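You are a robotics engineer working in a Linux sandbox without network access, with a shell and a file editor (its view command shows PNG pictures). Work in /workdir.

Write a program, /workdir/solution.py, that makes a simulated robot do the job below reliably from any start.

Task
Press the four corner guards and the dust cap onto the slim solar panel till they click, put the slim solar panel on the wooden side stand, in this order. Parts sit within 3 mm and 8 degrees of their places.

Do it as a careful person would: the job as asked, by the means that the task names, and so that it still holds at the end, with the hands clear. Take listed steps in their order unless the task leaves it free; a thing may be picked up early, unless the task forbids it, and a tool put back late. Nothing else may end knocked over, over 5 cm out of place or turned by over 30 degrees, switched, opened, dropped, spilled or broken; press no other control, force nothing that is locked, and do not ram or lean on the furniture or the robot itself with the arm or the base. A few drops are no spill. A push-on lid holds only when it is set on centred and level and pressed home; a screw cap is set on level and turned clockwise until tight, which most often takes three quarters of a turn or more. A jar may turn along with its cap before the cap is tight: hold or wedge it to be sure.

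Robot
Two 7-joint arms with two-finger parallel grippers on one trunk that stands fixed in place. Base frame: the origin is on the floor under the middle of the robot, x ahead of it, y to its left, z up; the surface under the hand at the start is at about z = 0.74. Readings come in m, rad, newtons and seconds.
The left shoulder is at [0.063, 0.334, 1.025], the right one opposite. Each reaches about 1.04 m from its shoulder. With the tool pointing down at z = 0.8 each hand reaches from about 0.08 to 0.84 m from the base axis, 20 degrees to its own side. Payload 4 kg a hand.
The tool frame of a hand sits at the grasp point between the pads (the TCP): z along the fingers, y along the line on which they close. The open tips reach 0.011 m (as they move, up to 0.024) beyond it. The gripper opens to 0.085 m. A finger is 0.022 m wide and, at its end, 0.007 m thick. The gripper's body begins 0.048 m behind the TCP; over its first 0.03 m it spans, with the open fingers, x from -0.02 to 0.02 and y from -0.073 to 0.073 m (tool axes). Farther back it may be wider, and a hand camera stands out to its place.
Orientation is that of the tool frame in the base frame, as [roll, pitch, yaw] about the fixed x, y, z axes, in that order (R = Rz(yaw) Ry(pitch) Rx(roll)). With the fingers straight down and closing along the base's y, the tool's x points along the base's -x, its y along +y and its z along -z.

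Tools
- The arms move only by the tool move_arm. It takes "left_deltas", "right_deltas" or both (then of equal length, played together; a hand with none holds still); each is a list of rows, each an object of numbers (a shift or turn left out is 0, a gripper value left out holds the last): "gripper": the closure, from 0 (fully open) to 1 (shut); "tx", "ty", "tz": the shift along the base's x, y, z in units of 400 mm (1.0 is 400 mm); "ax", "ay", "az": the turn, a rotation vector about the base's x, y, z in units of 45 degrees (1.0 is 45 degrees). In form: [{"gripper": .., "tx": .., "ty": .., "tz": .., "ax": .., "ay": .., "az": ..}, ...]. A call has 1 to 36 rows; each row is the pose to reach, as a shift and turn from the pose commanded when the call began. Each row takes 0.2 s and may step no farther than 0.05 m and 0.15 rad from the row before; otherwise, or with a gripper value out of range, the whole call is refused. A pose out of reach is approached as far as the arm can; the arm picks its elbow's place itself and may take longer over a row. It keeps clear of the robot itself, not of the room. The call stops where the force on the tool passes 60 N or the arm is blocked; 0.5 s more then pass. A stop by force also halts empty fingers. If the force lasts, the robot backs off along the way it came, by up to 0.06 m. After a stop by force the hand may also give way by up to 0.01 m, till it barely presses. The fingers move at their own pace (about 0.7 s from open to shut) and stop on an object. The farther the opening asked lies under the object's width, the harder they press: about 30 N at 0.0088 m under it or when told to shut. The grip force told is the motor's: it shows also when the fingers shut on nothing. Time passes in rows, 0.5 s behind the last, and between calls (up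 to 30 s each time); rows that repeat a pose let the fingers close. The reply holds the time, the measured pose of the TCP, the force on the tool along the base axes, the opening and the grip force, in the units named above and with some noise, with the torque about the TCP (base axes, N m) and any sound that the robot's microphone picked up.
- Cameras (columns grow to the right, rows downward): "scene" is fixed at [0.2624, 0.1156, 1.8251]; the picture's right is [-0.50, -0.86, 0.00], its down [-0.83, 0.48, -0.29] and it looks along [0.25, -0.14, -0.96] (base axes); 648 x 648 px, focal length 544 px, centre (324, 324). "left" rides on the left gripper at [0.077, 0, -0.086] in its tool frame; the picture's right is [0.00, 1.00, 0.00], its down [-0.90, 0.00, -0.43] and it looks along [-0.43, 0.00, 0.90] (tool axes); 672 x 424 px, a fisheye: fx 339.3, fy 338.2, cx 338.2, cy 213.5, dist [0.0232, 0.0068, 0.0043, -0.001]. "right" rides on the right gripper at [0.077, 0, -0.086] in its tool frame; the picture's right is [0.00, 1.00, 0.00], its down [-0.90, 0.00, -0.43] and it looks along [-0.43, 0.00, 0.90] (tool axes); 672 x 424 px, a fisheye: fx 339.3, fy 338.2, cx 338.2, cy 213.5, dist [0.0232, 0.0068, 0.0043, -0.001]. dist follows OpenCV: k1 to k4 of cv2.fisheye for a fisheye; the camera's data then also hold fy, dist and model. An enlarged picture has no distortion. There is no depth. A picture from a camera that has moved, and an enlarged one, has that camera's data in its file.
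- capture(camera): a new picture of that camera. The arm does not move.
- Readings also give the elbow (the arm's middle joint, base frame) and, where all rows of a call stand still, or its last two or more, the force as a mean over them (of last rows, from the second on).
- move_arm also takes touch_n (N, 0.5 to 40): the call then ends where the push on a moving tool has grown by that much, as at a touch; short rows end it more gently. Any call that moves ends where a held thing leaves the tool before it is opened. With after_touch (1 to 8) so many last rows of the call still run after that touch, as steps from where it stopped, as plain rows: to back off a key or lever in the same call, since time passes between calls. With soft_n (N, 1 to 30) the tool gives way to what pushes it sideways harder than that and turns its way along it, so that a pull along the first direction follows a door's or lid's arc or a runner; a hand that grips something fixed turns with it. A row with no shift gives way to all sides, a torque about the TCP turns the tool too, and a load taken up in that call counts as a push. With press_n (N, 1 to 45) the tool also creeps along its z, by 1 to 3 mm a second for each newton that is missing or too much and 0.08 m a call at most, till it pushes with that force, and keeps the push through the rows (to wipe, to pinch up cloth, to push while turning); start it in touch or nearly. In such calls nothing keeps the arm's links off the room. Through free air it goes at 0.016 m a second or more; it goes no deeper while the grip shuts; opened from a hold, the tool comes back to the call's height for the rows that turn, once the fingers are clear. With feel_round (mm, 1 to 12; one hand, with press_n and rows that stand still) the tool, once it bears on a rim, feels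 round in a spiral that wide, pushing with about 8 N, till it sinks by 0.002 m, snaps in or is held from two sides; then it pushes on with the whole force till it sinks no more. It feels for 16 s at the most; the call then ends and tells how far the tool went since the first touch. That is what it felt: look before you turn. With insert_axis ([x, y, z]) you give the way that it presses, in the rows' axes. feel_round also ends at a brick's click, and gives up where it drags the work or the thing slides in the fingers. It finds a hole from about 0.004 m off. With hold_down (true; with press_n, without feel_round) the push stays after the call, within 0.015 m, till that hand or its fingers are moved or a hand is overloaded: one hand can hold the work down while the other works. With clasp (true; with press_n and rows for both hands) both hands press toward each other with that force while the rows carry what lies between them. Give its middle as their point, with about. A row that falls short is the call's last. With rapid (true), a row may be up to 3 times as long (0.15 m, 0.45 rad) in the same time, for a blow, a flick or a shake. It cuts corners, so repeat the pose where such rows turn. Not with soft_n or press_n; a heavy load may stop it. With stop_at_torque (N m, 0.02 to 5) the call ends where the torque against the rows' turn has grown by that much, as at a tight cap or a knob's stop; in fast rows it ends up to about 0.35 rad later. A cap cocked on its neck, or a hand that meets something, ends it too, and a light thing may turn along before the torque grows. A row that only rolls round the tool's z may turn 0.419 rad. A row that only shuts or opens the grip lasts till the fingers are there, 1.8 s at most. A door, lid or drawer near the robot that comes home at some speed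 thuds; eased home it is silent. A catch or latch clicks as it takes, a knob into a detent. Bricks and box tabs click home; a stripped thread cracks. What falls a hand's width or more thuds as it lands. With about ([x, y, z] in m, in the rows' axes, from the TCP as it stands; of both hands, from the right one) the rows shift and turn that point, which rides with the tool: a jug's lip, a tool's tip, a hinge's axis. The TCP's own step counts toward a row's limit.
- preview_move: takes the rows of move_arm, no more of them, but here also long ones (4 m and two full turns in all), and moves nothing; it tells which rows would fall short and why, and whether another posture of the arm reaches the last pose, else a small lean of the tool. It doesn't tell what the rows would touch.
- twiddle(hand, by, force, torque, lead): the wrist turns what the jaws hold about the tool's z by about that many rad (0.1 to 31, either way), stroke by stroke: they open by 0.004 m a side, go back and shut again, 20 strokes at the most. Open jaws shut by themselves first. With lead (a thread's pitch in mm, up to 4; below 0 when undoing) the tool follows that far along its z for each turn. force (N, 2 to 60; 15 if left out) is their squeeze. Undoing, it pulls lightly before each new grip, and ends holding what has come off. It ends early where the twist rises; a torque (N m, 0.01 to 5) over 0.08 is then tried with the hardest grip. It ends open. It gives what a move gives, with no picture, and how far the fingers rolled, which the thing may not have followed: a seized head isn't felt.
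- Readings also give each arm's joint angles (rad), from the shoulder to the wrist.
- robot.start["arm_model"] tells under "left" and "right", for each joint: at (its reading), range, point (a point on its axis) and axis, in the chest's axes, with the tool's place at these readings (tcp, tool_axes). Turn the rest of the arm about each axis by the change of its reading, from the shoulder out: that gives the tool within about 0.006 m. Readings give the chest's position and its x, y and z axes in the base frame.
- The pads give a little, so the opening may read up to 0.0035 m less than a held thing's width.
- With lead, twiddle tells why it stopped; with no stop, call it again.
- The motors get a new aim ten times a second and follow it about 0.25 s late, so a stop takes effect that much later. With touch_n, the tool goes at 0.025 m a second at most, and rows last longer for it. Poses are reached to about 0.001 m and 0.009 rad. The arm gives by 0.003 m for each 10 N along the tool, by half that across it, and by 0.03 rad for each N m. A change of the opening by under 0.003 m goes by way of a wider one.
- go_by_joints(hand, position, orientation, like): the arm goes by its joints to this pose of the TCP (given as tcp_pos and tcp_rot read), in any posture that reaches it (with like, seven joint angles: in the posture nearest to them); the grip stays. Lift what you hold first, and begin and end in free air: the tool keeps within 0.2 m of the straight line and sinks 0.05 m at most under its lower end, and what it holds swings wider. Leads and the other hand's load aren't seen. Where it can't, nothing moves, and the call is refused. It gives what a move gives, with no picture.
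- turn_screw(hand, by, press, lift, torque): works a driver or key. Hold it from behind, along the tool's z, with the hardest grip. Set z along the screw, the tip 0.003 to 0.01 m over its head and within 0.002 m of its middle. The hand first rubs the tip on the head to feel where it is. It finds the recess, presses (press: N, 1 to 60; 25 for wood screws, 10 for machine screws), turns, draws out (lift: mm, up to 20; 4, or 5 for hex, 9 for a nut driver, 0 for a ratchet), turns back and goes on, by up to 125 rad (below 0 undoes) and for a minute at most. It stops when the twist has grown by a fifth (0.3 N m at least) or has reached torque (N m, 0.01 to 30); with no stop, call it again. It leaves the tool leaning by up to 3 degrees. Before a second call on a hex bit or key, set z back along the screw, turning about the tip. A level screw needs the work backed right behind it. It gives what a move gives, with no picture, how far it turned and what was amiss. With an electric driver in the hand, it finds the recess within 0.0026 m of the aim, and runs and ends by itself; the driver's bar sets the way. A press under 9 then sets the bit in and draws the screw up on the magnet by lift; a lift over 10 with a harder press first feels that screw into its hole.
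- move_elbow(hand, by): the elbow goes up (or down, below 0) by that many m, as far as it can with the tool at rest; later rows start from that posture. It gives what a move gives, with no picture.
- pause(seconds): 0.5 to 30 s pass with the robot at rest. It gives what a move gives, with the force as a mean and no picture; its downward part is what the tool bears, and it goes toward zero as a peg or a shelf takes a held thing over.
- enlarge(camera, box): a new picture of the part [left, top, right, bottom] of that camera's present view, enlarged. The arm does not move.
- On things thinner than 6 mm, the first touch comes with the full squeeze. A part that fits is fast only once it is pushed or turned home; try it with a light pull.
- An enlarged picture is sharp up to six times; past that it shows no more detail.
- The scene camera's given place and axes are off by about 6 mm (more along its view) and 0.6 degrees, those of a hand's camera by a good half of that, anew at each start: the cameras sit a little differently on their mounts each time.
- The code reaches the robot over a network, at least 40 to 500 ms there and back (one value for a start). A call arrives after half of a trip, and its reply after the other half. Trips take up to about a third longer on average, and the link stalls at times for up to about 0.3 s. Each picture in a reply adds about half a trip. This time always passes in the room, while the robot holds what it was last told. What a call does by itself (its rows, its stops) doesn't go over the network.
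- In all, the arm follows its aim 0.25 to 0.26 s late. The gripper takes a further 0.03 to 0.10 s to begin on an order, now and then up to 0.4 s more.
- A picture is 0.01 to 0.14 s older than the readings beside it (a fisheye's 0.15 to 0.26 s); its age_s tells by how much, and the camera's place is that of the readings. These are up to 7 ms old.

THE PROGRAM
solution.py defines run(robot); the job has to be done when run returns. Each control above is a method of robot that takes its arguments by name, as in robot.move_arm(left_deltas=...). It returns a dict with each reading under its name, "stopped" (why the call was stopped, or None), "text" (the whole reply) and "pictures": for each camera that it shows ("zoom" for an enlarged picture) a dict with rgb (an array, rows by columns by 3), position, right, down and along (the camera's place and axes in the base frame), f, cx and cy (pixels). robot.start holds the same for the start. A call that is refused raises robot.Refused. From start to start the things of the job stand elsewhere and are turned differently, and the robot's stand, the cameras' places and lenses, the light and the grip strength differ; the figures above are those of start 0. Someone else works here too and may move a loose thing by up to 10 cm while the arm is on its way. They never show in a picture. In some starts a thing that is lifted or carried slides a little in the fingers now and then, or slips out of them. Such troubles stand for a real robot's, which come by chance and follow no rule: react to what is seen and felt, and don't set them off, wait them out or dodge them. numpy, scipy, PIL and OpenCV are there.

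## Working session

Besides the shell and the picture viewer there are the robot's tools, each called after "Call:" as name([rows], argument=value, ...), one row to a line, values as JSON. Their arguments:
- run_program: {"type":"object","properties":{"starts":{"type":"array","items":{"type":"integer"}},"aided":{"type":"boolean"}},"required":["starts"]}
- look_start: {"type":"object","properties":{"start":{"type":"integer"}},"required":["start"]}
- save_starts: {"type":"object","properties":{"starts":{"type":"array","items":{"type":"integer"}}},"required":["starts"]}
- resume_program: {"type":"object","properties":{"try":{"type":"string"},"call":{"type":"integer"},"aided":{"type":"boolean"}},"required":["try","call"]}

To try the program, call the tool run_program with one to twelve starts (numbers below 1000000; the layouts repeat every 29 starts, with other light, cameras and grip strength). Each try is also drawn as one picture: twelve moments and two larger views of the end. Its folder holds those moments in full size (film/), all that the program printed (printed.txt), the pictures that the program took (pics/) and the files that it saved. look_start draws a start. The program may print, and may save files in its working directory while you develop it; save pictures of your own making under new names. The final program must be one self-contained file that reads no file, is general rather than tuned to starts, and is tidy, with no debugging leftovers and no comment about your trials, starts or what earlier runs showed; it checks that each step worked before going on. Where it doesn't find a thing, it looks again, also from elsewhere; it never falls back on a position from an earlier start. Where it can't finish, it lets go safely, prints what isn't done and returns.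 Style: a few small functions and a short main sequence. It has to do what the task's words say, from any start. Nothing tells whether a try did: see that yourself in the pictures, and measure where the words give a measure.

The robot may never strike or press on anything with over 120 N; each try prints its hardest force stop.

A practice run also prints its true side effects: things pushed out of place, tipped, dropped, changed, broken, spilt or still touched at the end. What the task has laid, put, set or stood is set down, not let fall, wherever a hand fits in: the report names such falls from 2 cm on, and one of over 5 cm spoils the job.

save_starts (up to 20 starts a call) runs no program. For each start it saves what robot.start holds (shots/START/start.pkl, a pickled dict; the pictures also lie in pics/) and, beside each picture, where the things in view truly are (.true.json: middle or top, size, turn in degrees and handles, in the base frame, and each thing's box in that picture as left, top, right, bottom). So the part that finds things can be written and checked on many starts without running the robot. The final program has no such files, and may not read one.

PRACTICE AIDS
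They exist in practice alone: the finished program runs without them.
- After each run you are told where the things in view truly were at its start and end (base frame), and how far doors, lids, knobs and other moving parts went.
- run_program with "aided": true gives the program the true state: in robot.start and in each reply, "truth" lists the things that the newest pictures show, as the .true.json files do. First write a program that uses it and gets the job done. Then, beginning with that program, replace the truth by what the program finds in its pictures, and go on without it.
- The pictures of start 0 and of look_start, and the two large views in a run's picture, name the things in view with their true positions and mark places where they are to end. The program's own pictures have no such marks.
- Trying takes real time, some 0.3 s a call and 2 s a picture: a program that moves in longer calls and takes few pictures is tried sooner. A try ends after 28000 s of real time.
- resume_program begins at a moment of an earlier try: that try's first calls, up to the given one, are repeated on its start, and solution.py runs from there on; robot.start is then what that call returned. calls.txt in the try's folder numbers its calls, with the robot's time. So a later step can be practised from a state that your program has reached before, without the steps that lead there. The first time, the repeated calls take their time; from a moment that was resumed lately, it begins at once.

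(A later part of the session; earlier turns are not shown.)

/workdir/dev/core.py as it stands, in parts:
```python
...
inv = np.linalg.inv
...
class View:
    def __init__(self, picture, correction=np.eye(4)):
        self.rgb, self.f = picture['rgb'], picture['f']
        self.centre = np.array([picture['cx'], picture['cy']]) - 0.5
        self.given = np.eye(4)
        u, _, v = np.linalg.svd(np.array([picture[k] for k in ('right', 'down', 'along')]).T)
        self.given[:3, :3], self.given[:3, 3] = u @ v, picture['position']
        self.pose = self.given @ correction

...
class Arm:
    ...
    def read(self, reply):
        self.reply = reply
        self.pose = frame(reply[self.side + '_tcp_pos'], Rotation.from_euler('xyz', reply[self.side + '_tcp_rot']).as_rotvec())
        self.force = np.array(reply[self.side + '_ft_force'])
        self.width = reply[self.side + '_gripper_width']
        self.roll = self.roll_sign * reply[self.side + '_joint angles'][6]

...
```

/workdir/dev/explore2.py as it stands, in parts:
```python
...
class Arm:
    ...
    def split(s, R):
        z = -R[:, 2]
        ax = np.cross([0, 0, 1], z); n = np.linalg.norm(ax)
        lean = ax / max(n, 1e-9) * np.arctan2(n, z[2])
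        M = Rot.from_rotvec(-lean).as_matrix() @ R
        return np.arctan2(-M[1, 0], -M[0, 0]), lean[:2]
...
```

View /workdir/v/m.png

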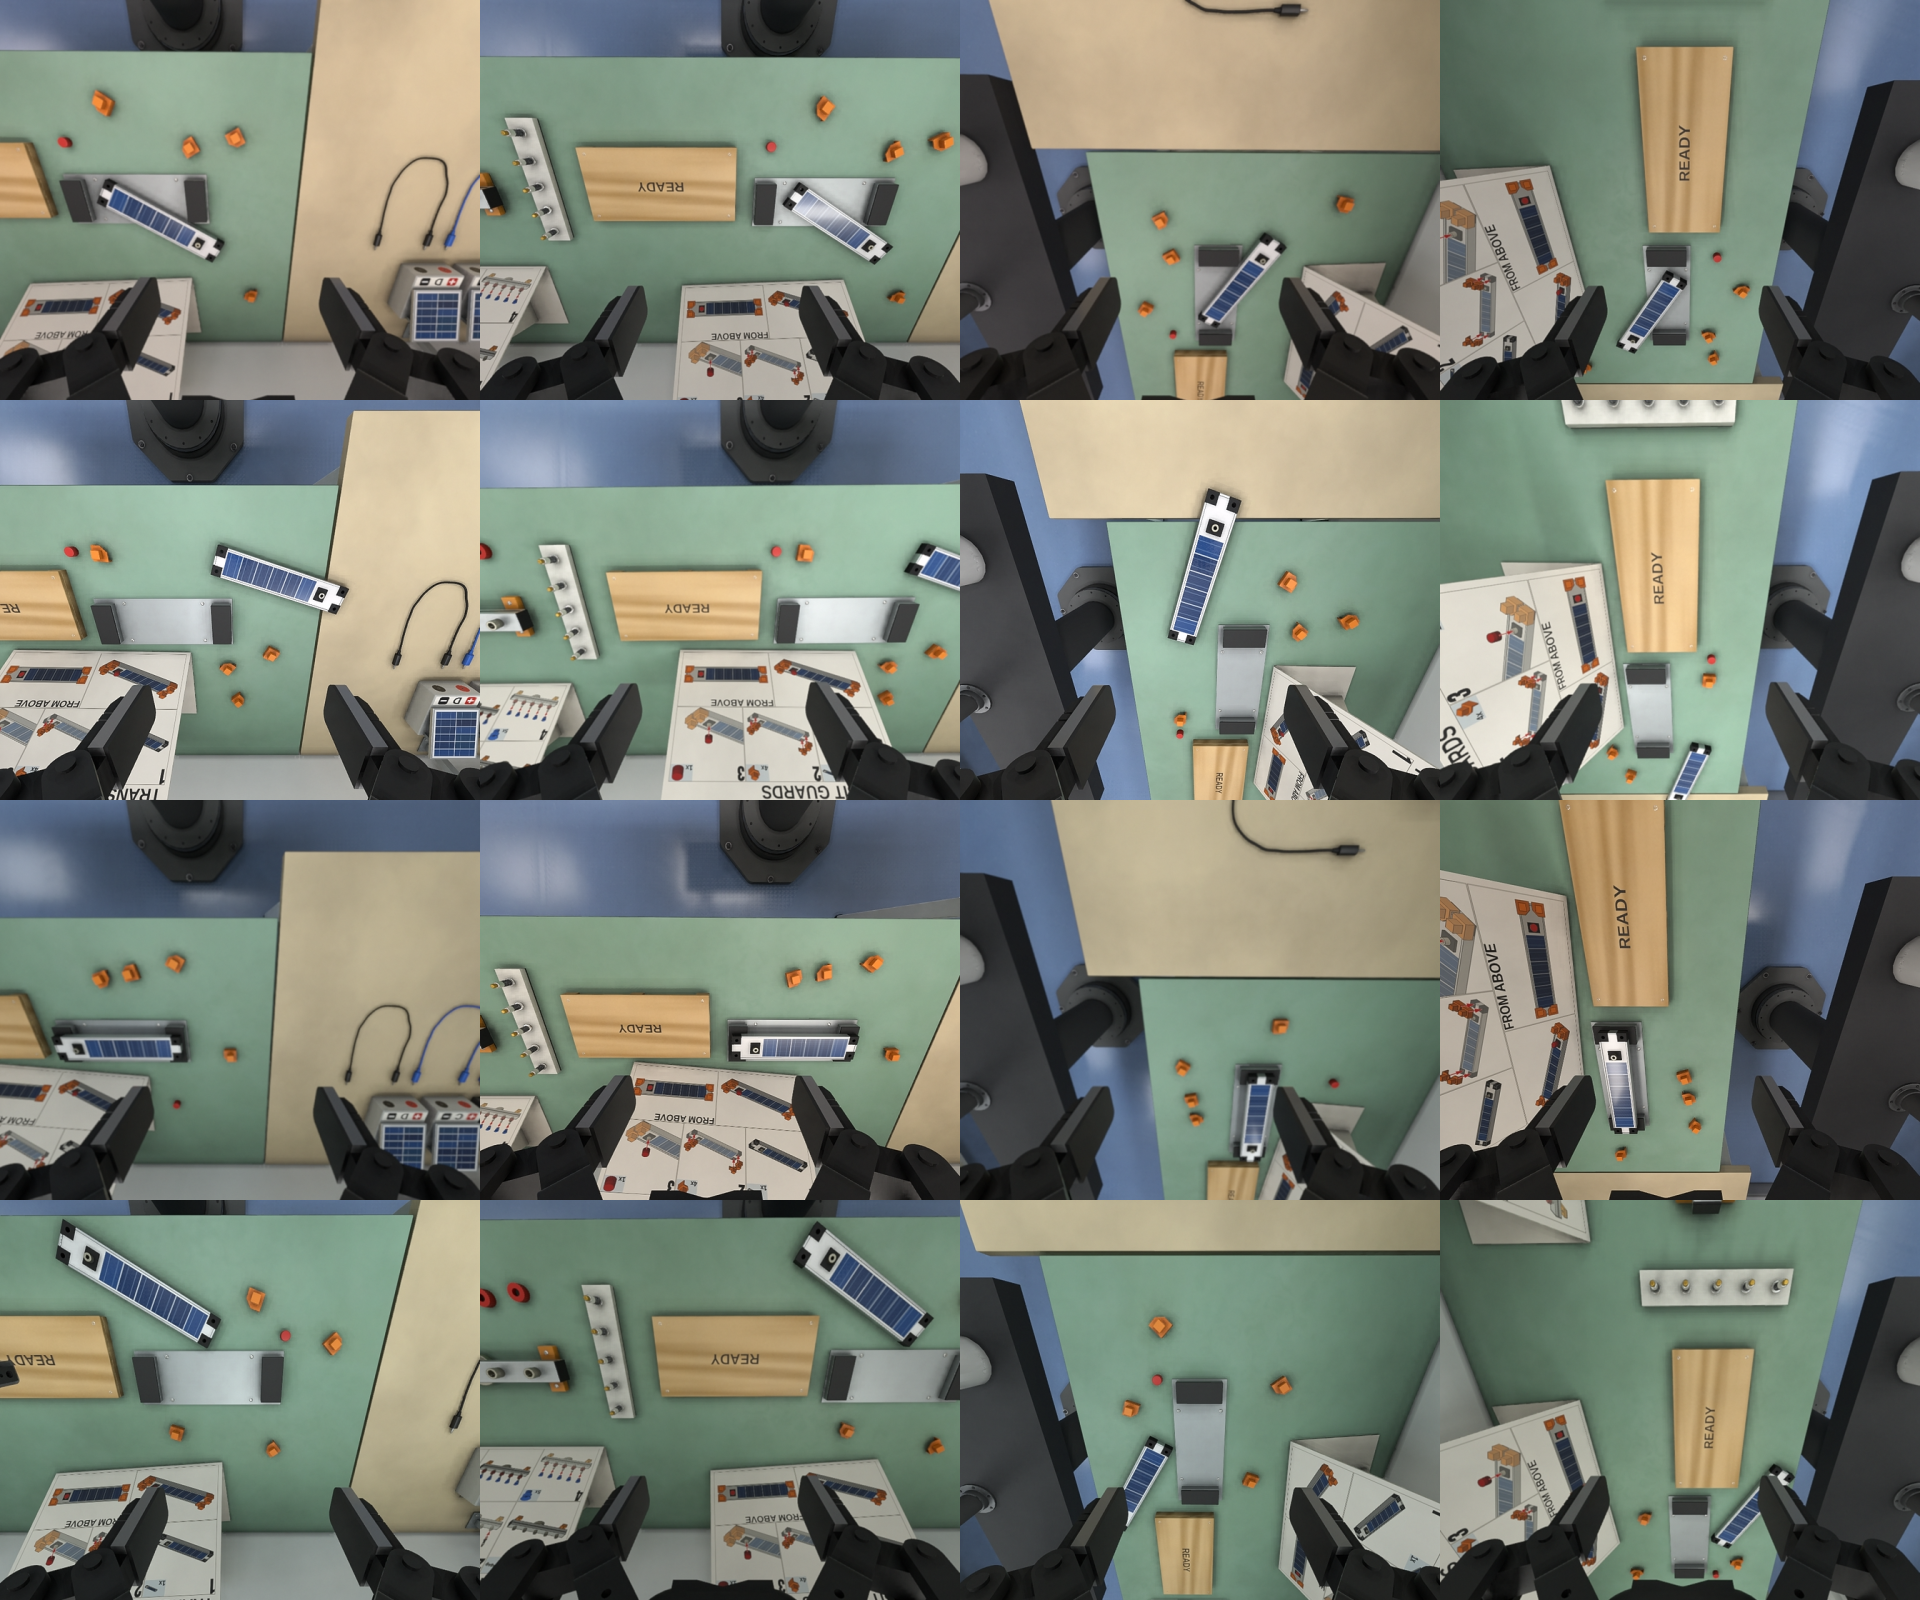

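```bash
cd /workdir; cat > dev/p1_geometry.py <<'E'
"""Press four corner guards and a dust cap onto a slim solar panel, then lay it on the wooden stand.

The hand cameras find everything. Each is calibrated on the panel before its hand does fine work.
The panel is assembled on the two rubber pads of the fixture, which bear its corners.
Poses are 4 x 4 matrices in metres; the outlines of things are written in millimetres.
"""
from collections import namedtuple
from itertools import product

import cv2
import numpy as np
from numpy.linalg import inv, norm
from scipy.optimize import least_squares
from scipy.spatial import ConvexHull
from scipy.spatial.transform import Rotation

MM = 0.001
TABLE = 0.74
SHELF = TABLE + 0.024       # top of the rubber pads, and of the wooden stand
THICKNESS = 0.016           # of the panel; its pose lies in the middle of its upper face
TRAVEL = TABLE + 0.075      # fingertips and loads pass over all else at this height
REACH = 0.718               # from shoulder to wrist
WRIST = 0.31                # from wrist to TCP


class Retry(Exception):
    """A step did not go as planned."""


# ---------------------------------------------------------------- geometry

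def frame(place=(0, 0, 0), turn=(0, 0, 0)):
    pose = np.eye(4)
    pose[:3, :3], pose[:3, 3] = Rotation.from_rotvec(turn).as_matrix(), place
    return pose


def flat(place, yaw):
    return frame(place, (0, 0, yaw))


def apply(pose, points):
    return np.asarray(points) @ pose[:3, :3].T + pose[:3, 3]


def raised(pose, by):
    return frame((0, 0, by)) @ pose


def turn_of(pose):
    return Rotation.from_matrix(pose[:3, :3]).as_rotvec()


def gap(a, b):
    """Distance and angle between two poses."""
    return norm((a - b)[:3, 3]), norm(turn_of(a @ inv(b)))


def wrap(angle):
    return (angle + np.pi) % (2 * np.pi) - np.pi


def hand_pose(place, yaw, lean=(0, 0)):
    """Fingers down, turned by yaw, then leaned by a level rotation vector."""
    return frame(place, (*lean, 0)) @ flat((0, 0, 0), yaw) @ frame(turn=(0, np.pi, 0))


def yaw_and_lean(pose):
    up = -pose[:3, 2]
    lean = np.array([-up[1], up[0]]) / np.sinc(np.arccos(min(up[2], 1)) / np.pi)
    x = (frame(turn=(*-lean, 0)) @ pose)[:3, 0]
    return np.arctan2(-x[1], -x[0]), lean


def adjust(misfit, freedom, tolerance):
    """Robust fit of small motions. freedom: the expected mm and degrees along each motion's axes."""
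    freedom = np.ravel(freedom)
    free = np.flatnonzero(freedom)

    def motions(x):
        steps = np.bincount(free, x, len(freedom)).reshape(-1, 6)
        return [frame(s[:3] * MM, np.radians(s[3:])) for s in steps]

    def errors(x):
        e = misfit(*motions(x))
        robust = np.sign(e) * tolerance * np.sqrt(np.log1p((e / tolerance) ** 2))
        return np.r_[robust, 0.06 * np.sqrt(len(e)) * x / freedom[free]]

    best = motions(least_squares(errors, np.zeros(len(free)), max_nfev=25, ftol=1e-4).x)
    return best, np.abs(misfit(*best))


# ---------------------------------------------------------------- shapes

def prism(outline, bottom, top):
    return np.array([(x, y, z) for x, y in outline for z in (bottom, top)]) * MM


def box(x0, x1, y0, y1, bottom, top):
    return prism([(x0, y0), (x1, y0), (x1, y1), (x0, y1)], bottom, top)


def circle(radius, count=24):
    angles = np.linspace(0, 2 * np.pi, count, endpoint=False)
    return radius * np.c_[np.cos(angles), np.sin(angles)]


def mirrored(x0, x1, y0, y1):
    return [(s * x0, s * x1, t * y0, t * y1) for s, t in product((-1, 1), repeat=2)]


def tip_reach(width):
    """How far the fingertips stand beyond the TCP at this opening."""
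    return np.sqrt(0.05715 ** 2 - (width / 2 - 0.0052) ** 2) - 0.033


def gripper_shape(width):
    """Convex pieces in the tool frame."""
    tip, half = tip_reach(width) / MM, width / 2 / MM
    pieces = [box(-24, 24, -36, 36, -62, -48)]
    for s in (-1, 1):
        pieces += [box(-11, 11, s * half, s * (half + 7), tip - 38, tip),
                   box(-11, 11, s * half, s * (half + 14), tip - 45, tip - 8),
                   np.vstack([box(-19, 19, s * (half - 2), s * (half + 30), tip - 45, tip - 36),
                              box(-20, 20, s * 8, s * 73, -62, -58)])]
    return pieces


WRIST_SHAPE = np.vstack([box(55, 100, -22, 22, -112, -64), box(0, 90, -48, 48, -190, -140),
                         *(prism(circle(50, 8), z, z + 50) for z in (-130, -230, -330))])

# The origin of a part lies under it, on the axis of its pin or bore. A guard's walls face +x and +y.
# hold: height of the fingertips on it; lead: offset from which its walls slide up to the panel's corner.
Part = namedtuple('Part', 'name colour shape width hold turns lead seats')
GUARD = Part('corner guard', 'orange',
             [prism([(13.5, 13.5), (-15.9, 13.5), (-15.9, -4), (-4, -15.9), (13.5, -15.9)], 12, 14.1),
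              box(10.7, 13.5, -15.9, 13.5, 0, 12), box(-15.9, 13.5, 10.7, 13.5, 0, 12),
              np.vstack([box(-7.7, 7.7, -7, 7, 14, 27.9), box(-7, 7, -7.7, 7.7, 14, 27.9),
                         box(-7, 7, -7, 7, 14, 28.6)])],
             0.016, 0.0158, 4, (0.0015, 0.0015, 0),
             [flat((0.13 * u, 0.019 * v, -0.0117), np.arctan2(v, u) - np.pi / 4)
              for u, v in product((-1, 1), repeat=2)])
CAP = Part('dust cap', 'red',
           [prism(circle(9.3), 0, 9), np.vstack([prism(circle(9.2), 0, 14.6), prism(circle(8), 0, 15.8)])],
           0.0186, 0.004, 12, (0, 0, 0), [frame((0.088, 0, 0.0033))])

PANEL_WIDTH = 0.058
PANEL_SHAPE = box(-143, 143, -32, 32, -16, 0)
LEAFLET_SHAPE = np.vstack([box(-5, 195, -215, 215, 0, 5), box(135, 195, -215, 215, 260, 270)])
FIXTURE_SHAPE = [box(s * 108, s * 152, -45, 45, -24, 0) for s in (-1, 1)]
STAND_SHAPE = box(-155, 155, -75, 75, -24, 0)

# Seen from above: (weight, colours, rectangles). The panel's connector is at its +x end.
PANEL_PATTERN = [(0.3, 'blue', [(-115, 68, -20, 20)]),
                 (0.3, 'dark orange', mirrored(121, 139, 10, 28)),
                 (0.1, 'dark red', [(78, 98, -13, 13)]),
                 (0.3, 'pale', [(102, 116, -26, 26), (-114, 114, 24, 28), (-114, 114, -28, -24)])]
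FIXTURE_PATTERN = [(0.55, 'dark', mirrored(112, 148, 0, 42)),
                   (0.25, 'pale blue', mirrored(0, 105, 0, 40)),
                   (0.2, 'green pale', mirrored(153, 165, 0, 44) + mirrored(108, 152, 47, 60))]
STAND_PATTERN = [(0.5, 'wood', mirrored(0, 153, 55, 73) + mirrored(125, 153, 0, 73)),
                 (0.5, 'green pale dark', mirrored(0, 157, 77, 97) + mirrored(157, 187, 0, 77))]
LEAFLET_PATTERN = [(0.45, 'pale', [(4, 18, -205, 205)]),
                   (0.35, 'green', [(-16, -4, -205, 205)]),
                   (0.2, 'green', [(-5, 15, 222, 240), (-5, 15, -240, -222)])]


def panel_edges():
    """Points on the panel's dark-to-bright edges, the way across them, and the dark side's height."""
    rows = []

    def line(start, end, across, step, count=8):
        rows.extend((*p, -1, *across, 0, step) for p in np.linspace(start, end, count))

    for s in (-1, 1):
        line((-113, 22.1 * s), (66, 22.1 * s), (0, s), 0, 30)
        line((79, 14 * s), (97, 14 * s), (0, s), 3)
        line((-23.5 + 93.8 * s, -19), (-23.5 + 93.8 * s, 19), (s, 0), 0, 12)
        line((88 + 11 * s, -11), (88 + 11 * s, 11), (s, 0), 3)
        for e in (-1, 1):
            line((120 * e, 11 * s), (120 * e, 23 * s), (-e, 0), 1)
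            line((122 * e, 9 * s), (134 * e, 9 * s), (0, -s), 1)
            rows.extend((130 * e + 3.65 * x, 19 * s + 3.65 * y, 0, x, y, 0, 0) for x, y in circle(1, 12))
    rows = np.array(rows)
    return rows[:, :3] * MM, rows[:, 3:6], rows[:, 6] * MM


PANEL_EDGES = panel_edges()


E
cat > dev/p2_vision.py <<'E'
# ---------------------------------------------------------------- vision

COLOURS = 'unseen green pale dark blue wood orange red'.split()
MAT = np.array([130, 165, 140], np.float32)


def camera_pose(picture):
    axes = np.array([picture[key] for key in ('right', 'down', 'along')]).T
    return frame(picture['position'], Rotation.from_matrix(axes).as_rotvec())


def excess(rgb, a, b):
    return (rgb[..., a] - rgb[..., b]) / (rgb[..., a] + rgb[..., b] + 20)


class View:
    """An enlarged picture of a hand camera, balanced on the green mat."""

    def __init__(self, picture, arm):
        self.f, self.centre = picture['f'], np.array([picture['cx'], picture['cy']]) - 0.5
        self.given = camera_pose(picture)
        self.pose = self.given @ arm.correction
        self.tool = self.given @ inv(arm.mount)
        self.gripper = [apply(self.tool, piece) for piece in gripper_shape(arm.width)]
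        rgb = picture['rgb'].astype(np.float32)
        mat = (excess(rgb, 1, 0) > 0.04) & (excess(rgb, 1, 2) > 0.02) & (rgb[..., 1] > 70)
        if mat.mean() > 0.15:
            arm.balance = MAT / np.median(rgb[mat], axis=0)
        self.rgb = rgb * arm.balance

    def project(self, points, pose=None):
        local = apply(inv(self.pose if pose is None else pose), points)
        return local[..., :2] / np.maximum(local[..., 2:], 0.001) * self.f + self.centre

    def pixel_size(self, points):
        return (points - self.pose[:3, 3]) @ self.pose[:3, 2] / self.f

    def covered(self, pieces=(), margin=0.001):
        """Where the gripper or these convex pieces fill the picture."""
        mask = np.zeros(self.rgb.shape[:2], np.uint8)
        for piece in [*self.gripper, *pieces]:
            hull = cv2.convexHull(np.clip(self.project(piece), -9999, 9999).astype(np.int32))
            cv2.fillConvexPoly(mask, hull, 1)
            cv2.polylines(mask, [hull], True, 1, int(np.clip(2 * margin / self.pixel_size(piece[0]), 1, 99)))
        return mask > 0

    def colours(self, hidden=()):
        """For each pixel its place in COLOURS."""
        rgb = cv2.GaussianBlur(self.rgb, (0, 0), 0.8)
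        warm, yellow = excess(rgb, 0, 1), excess(rgb, 1, 2)
        tests = {'unseen': self.covered(hidden, 0.004),
                 'red': (warm > 0.16) & (yellow < 0.07),
                 'orange': warm > 0.17,
                 'blue': (excess(rgb, 2, 0) > 0.13) & (yellow < -0.05),
                 'green': (warm < -0.06) & (yellow > 0.02) & (rgb[..., 1] > 70),
                 'dark': rgb.max(2) < 95,
                 'wood': yellow > 0.13}
        return np.select(list(tests.values()), [COLOURS.index(c) for c in tests], COLOURS.index('pale')).astype(np.uint8)


def sample(image, pixels, outside, interpolation=cv2.INTER_LINEAR):
    pixels = pixels.astype(np.float32)
    return cv2.remap(image, pixels[..., 0], pixels[..., 1], interpolation, borderValue=outside)


def colour_map(views, centre, radius, cell, hidden=()):
    """The colours in the level plane round centre, each from the nearest camera that sees it."""
    steps = np.arange(-radius, radius, cell)
    points = np.stack(np.meshgrid(steps, steps, [0], indexing='ij'), -1)[:, :, 0] + centre
    colours, nearest = np.zeros(points.shape[:2], np.uint8), np.full(points.shape[:2], np.inf)
    for view in views:
        seen = sample(view.colours(hidden), view.project(points), 0, cv2.INTER_NEAREST)
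        distance = np.where(seen > 0, norm(points - view.pose[:3, 3], axis=2), np.inf)
        colours, nearest = np.where(distance < nearest, seen, colours), np.minimum(distance, nearest)
    return points, colours


def among(colours, names):
    return np.isin(colours, [COLOURS.index(name) for name in names.split()])


def pattern_scores(colours, pattern, yaw, cell):
    steps = np.arange(-int(0.245 / cell), int(0.245 / cell) + 1) * cell / MM
    x, y = np.meshgrid(steps, steps, indexing='ij')
    u, v = x * np.cos(yaw) + y * np.sin(yaw), y * np.cos(yaw) - x * np.sin(yaw)
    scores = 0
    for weight, names, rectangles in pattern:
        inside = np.any([((u - a) * (u - b) <= 0) & ((v - c) * (v - d) <= 0) for a, b, c, d in rectangles], 0)
        kernel = (weight * inside / max(inside.sum(), 1)).astype(np.float32)
        scores = scores + cv2.filter2D(among(colours, names).astype(np.float32), -1, kernel,
                                       borderType=cv2.BORDER_CONSTANT)
    return scores


def find_pattern(views, pattern, centre, radius, span=np.pi):
    """The level pose, at the height of centre, where a pattern fits best, and its score from 0 to 1."""
    yaw = 0
    for cell, step in ((0.005, 0.09), (0.002, 0.02)):
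        points, colours = colour_map(views, centre, radius + 0.2, cell)
        allowed = norm(points - centre, axis=2) < radius
        found = []
        for angle in yaw + np.arange(-span, span, step):
            scores = cv2.blur(pattern_scores(colours, pattern, angle, cell), (3, 3)) * allowed
            found.append((scores.max(), angle, points.reshape(-1, 3)[scores.argmax()]))
        score, yaw, centre = max(found, key=lambda f: f[0])
        radius, span = 0.012, 0.08
    return flat(centre, yaw), score


def find_blobs(views, part, centre, radius, hidden):
    """The places on the table round centre that show the colour and rough size of a part."""
    cell, size = 0.002, np.ptp(np.vstack(part.shape), axis=0)[0] ** 2
    points, colours = colour_map(views, (*centre[:2], TABLE + 0.014), radius, cell, hidden)
    count, blobs = cv2.connectedComponents(among(colours, 'orange red').astype(np.uint8))
    places = []
    for blob in (blobs == i for i in range(1, count)):
        if 0.35 < blob.sum() * cell ** 2 / size < 4 and among(colours[blob], part.colour).mean() > 0.5:
            places.append(np.array([*points[blob].mean(0)[:2], TABLE]))
    return [p for p in places if norm((p - centre)[:2]) < radius]


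def match_edges(view, pose, reach):
    """Looks across each of the panel's edges for its rise in brightness, up to reach mm off."""
    points, across, steps = PANEL_EDGES
    from_dark_side = ((apply(inv(pose), view.pose[:3, 3]) - points) * across).sum(1) < 0
    points = points + np.outer(steps * from_dark_side, (0, 0, 1))
    at, ahead, aside = (view.project(apply(pose, points + MM * d)) for d in (0, across, np.cross(across, (0, 0, 1))))
    normal = (aside - at)[:, ::-1] * (1, -1) / norm(aside - at, axis=1)[:, None]
    normal *= np.sign(((ahead - at) * normal).sum(1))[:, None]
    size = np.abs(view.pixel_size(apply(pose, points))) / MM
    ramp = np.linspace(-1, 1, 41)
    offsets = ramp * np.maximum(reach / size, 3)[:, None]
    path = at[:, None] + offsets[..., None] * normal[:, None]
    blur = max(0.7, reach / np.median(size) / 12)
    grey = cv2.GaussianBlur(np.sqrt(view.rgb[..., 0]), (0, 0), blur)
    grey[view.covered() | (excess(view.rgb, 0, 1) > 0.14)] = np.nan
    rise = np.subtract(*(sample(grey, path + s * blur * normal[:, None], np.nan) for s in (1.5, -1.5)))
    visible = np.isfinite(rise).all(1)
    rise = np.nan_to_num(rise)
    best = (rise * (1 - 0.4 * ramp ** 2)).argmax(1)[:, None]
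    peak = np.take_along_axis(rise, best, 1)
    weight = np.maximum(rise - 0.6 * peak, 0) * (abs(offsets - np.take_along_axis(offsets, best, 1)) < 2.5 * blur) + 1e-9
    pixels = at + normal * np.average(offsets, 1, weight)[:, None]
    found = visible & (peak[:, 0] > 1.2) & (abs(ramp[best[:, 0]]) < 1)

    def misfit(panel, camera=None):
        return ((view.project(apply(panel, points[found]), camera) - pixels[found]) * normal[found]).sum(1) * size[found]

    return misfit, visible, found


def fit_panel(view, pose, freedom):
    """The panel's pose refined on its edges, or None if its sides and ends are not where they should be."""
    start = pose
    for reach in (6, 5, 3, 2, 1):
        misfit, visible, found = match_edges(view, pose, reach)
        if found.sum() < 25:
            return None
        (motion,), errors = adjust(lambda m: misfit(pose @ m), freedom, reach / 4)
        pose = pose @ motion
    found[found] = errors < 0.5
    for axis in (0, 1):
        facing = abs(PANEL_EDGES[1][:, axis]) > 0.8
        if (found & facing).sum() < max(6, 0.55 * (visible & facing).sum()):
            return None
    return pose


def find_panel(view, near, radius=0.06):
    """The panel's full pose, whether it lies on the table or higher."""
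    guesses = [find_pattern([view], PANEL_PATTERN, (*near[:2], z + THICKNESS), radius) for z in (TABLE + 0.003, SHELF)]
    for guess, _ in sorted(guesses, key=lambda g: -g[1]):
        pose = fit_panel(view, guess, (20, 20, 20, 3, 10, 10))
        if pose is not None:
            return pose
    raise Retry('the panel is not where it was seen')


def outline(view, near, hidden=()):
    """Pixels on the free border of the orange or red patch nearest to a point."""
    patch = cv2.GaussianBlur(excess(view.rgb, 0, 1), (0, 0), 1) > 0.12
    patch &= ~among(view.colours(), 'wood')
    borders = [c for c in cv2.findContours(patch.astype(np.uint8), cv2.RETR_EXTERNAL, cv2.CHAIN_APPROX_NONE)[0] if len(c) > 200]
    if not borders:
        return np.empty((0, 2))
    border = max(borders, key=lambda c: cv2.pointPolygonTest(c, tuple(view.project(near)), True))[:, 0]
    inner = (border > 2).all(1) & (border < np.array(patch.shape[::-1]) - 3).all(1)
    border = border[inner & ~view.covered(hidden)[border[:, 1], border[:, 0]]]
    return border[::len(border) // 200 + 1].astype(float)


def outline_misfit(view, shape, pose, pixels):
    """How many mm the pixels lie outside the outline of a shape."""
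    distances = []
    for piece in shape:
        corners = view.project(apply(pose, piece))
        hull = corners[cv2.convexHull(corners.astype(np.float32), returnPoints=False)[:, 0]]
        sides = np.roll(hull, -1, 0) - hull
        normals = sides[:, ::-1] * (1, -1) / (norm(sides, axis=1)[:, None] + 1e-9)
        distances.append((pixels @ normals.T - (hull * normals).sum(1)).max(1))
    return (np.min(distances, 0) + 0.5) * view.pixel_size(pose[:3, 3]) / MM


def fit_part(view, part, pose, pixels, freedom, axes=None):
    """A part's pose refined on its outline, moving along the given axes, and the mean error in mm."""
    if len(pixels) < 30:
        return pose, np.inf
    axes = pose if axes is None else axes
    for tolerance in (3, 0.5):
        relative = inv(axes) @ pose
        (motion,), errors = adjust(lambda m: outline_misfit(view, part.shape, axes @ m @ relative, pixels), freedom, tolerance)
        pose = axes @ motion @ relative
    return pose, errors.mean()


def find_part(view, part, near):
    """The pose of a part that stands upright on the table."""
    pixels = outline(view, near + (0, 0, 0.014))
    if len(pixels):
        ray = view.pose[:3, :3] @ (*(pixels.mean(0) - view.centre) / view.f, 1)
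        place = view.pose[:3, 3] + ray * (TABLE + 0.014 - view.pose[2, 3]) / ray[2] - (0, 0, 0.014)
        yaws = np.arange(0, 2 * np.pi, np.pi / 4) if part is GUARD else [0]
        fits = [fit_part(view, part, flat(place, yaw), pixels, (20, 20, 2, 0, 0, 90 * (part is GUARD))) for yaw in yaws]
        pose, error = min(fits, key=lambda f: f[1])
        if error < 0.3:
            return pose
    raise Retry(f'no upright {part.name} where one was seen')


E
cat > dev/t3.py <<'E'
import sys,pickle,json,time,glob
exec(open('dev/p1_geometry.py').read()+open('dev/p2_vision.py').read())
np.set_printoptions(suppress=True)
class A:
    def __init__(s,l): s.correction=l.get('corr',np.eye(4)); s.mount=l['mount']; s.width=l['w']; s.balance=np.ones(3,np.float32)
PAL=np.array([(0,0,0),(0,140,0),(230,230,230),(70,70,70),(0,60,255),(200,170,100),(255,120,0),(255,0,60)],np.uint8)
def tr(s):
    th={}
    for c in ['scene','left','right']:
        for t in json.load(open(f'shots/{s%29}/pics/000_{c}.true.json'))['things']: th[(t['name'],tuple(t.get('centre',t.get('top'))))]=t
    return list(th.values())
def yawd(T): return np.degrees(np.arctan2(T[1,0],T[0,0]))
if __name__=='__main__':
  ims=[]
  for s in (0,3,9,12,16,17,20,22,25,28):
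    L=pickle.load(open(f'runs/008_start{s}/log.pkl','rb')); T=tr(s); g=lambda n:[t for t in T if t['name']==n]
    V=[View(l['pic'],A(l)) for l in L[:2]]; t0=time.time()
    C=(0.55,0)
    st,s1=find_pattern(V,STAND_PATTERN,(*C,SHELF),0.55,np.pi/2); fx,s2=find_pattern(V,FIXTURE_PATTERN,(*C,SHELF),0.45,np.pi/2)
    pn,s3=max((find_pattern(V,PANEL_PATTERN,(*C,z+THICKNESS),0.5) for z in (TABLE+0.003,SHELF)),key=lambda f:f[1])
    lf,s4=find_pattern(V,LEAFLET_PATTERN,(fx[0,3]+0.2,fx[1,3],TABLE),0.35,0.6)
    S=np.array(g('wooden side stand')[0]['top']); P=g('slim solar panel')[0]
    print(s,'stand',round(s1,2),((st[:2,3]-S[:2])*1000).round(),round(yawd(st)),'fix',round(s2,2),((fx[:2,3]-S[:2]-(0.04,0.345))*1000).round(),round(yawd(fx)),'panel',round(s3,2),((pn[:3,3]-P['centre']-(0,0,.003))*1000).round(),round(yawd(pn)-P['yaw']),'leaf',round(s4,2),apply(lf,(0.0965,0,0))[:2].round(3),round(yawd(lf)-90),[(t['centre'][:2],t['yaw']) for t in g('leaflet')],round(time.time()-t0,1))
    hid=[apply(lf,LEAFLET_SHAPE)]
    for part in (GUARD,CAP):
        b=find_blobs(V,part,fx[:3,3],0.55,hid); c=np.array([t['centre'][:2] for t in g(part.name)])
        print('    ',part.name,[int(1000*norm(c-p[:2],axis=1).min()) for p in b])
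    pts,col=colour_map(V,(0.6,0,0.755),0.62,0.002,hid); ims.append(PAL[col][100:520][::-1,::-1])
  cv2.imwrite('v/m.png',np.vstack([np.hstack(ims[i:i+3]) for i in (0,3,6)])[...,::-1])
E
python3 dev/t3.py
```

```text
0 stand 0.99 [ 7. -1.] -90 fix 0.96 [ 0. -3.] -88 panel 0.78 [ 1. -4. -1.] 1 leaf 0.7 [ 0.872 -0.108] -86 [([0.866, -0.111], -88.0)] 7.0
     corner guard [7, 2, 0, 3]
     dust cap [7]
3 stand 0.99 [-5.  0.] -90 fix 0.83 [-8.  0.] -89 panel 0.89 [  9.   4. -21.] 0 leaf 0.74 [ 0.861 -0.201] -88 [] 5.9
     corner guard [0, 1, 0, 5, 129]
     dust cap []
9 stand 0.99 [2. 2.] -90 fix 0.8 [-3.  2.] -89 panel 0.8 [ 12.   7. -21.] -1 leaf 0.8 [ 0.819 -0.07 ] -84 [([0.816, -0.082], -84.0)] 6.3
     corner guard [7, 6, 5, 5]
     dust cap [5]
12 stand 0.99 [ 2. -1.] -90 fix 0.98 [-3. -5.] -89 panel 0.83 [ 1. -4.  3.] 0 leaf 0.7 [ 0.856 -0.098] -91 [] 5.3
     corner guard [4, 4, 3, 7]
     dust cap [3]
16 stand 0.98 [ 0. -1.] -90 fix 0.98 [-5. -3.] -89 panel 0.9 [-2. -1.  3.] 0 leaf 0.8 [ 0.779 -0.118] -92 [([0.776, -0.115], -91.0)] 5.0
     corner guard [3, 3, 4, 3]
     dust cap [1]
17 stand 0.99 [-6.  2.] -90 fix 0.96 [-10.  -3.] -89 panel 0.82 [-6. -1. -1.] 1 leaf 0.7 [ 0.875 -0.109] -99 [([0.879, -0.111], -98.0)] 6.1
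     corner guard [3, 3, 8, 6]
     dust cap [5]
20 stand 0.99 [-5. -5.] -90 fix 0.79 [-10.  -5.] -91 panel 0.88 [  9.  -6. -21.] 0 leaf 0.75 [ 0.828 -0.265] -95 [] 5.9
     corner guard [2, 3, 10, 6, 208]
     dust cap []
22 stand 0.97 [2. 0.] -90 fix 0.93 [ 3. -2.] -90 panel 0.84 [4. 0. 3.] 2 leaf 0.77 [ 0.82  -0.029] -87 [([0.819, -0.037], -86.0)] 5.0
     corner guard [5, 3, 5, 7]
     dust cap [4]
25 stand 0.99 [ 0. -1.] -90 fix 0.97 [-3. -3.] -90 panel 0.86 [-2.  1.  0.] 0 leaf 0.71 [0.871 0.011] -91 [] 5.6
     corner guard [1, 3, 1, 2]
     dust cap [1]
28 stand 0.99 [0. 1.] -90 fix 0.97 [-3.  2.] -90 panel 0.85 [ 3. -2.  0.] 0 leaf 0.7 [ 0.906 -0.195] -86 [] 5.3
     corner guard [8, 1, 3, 2]
     dust cap [6]
```

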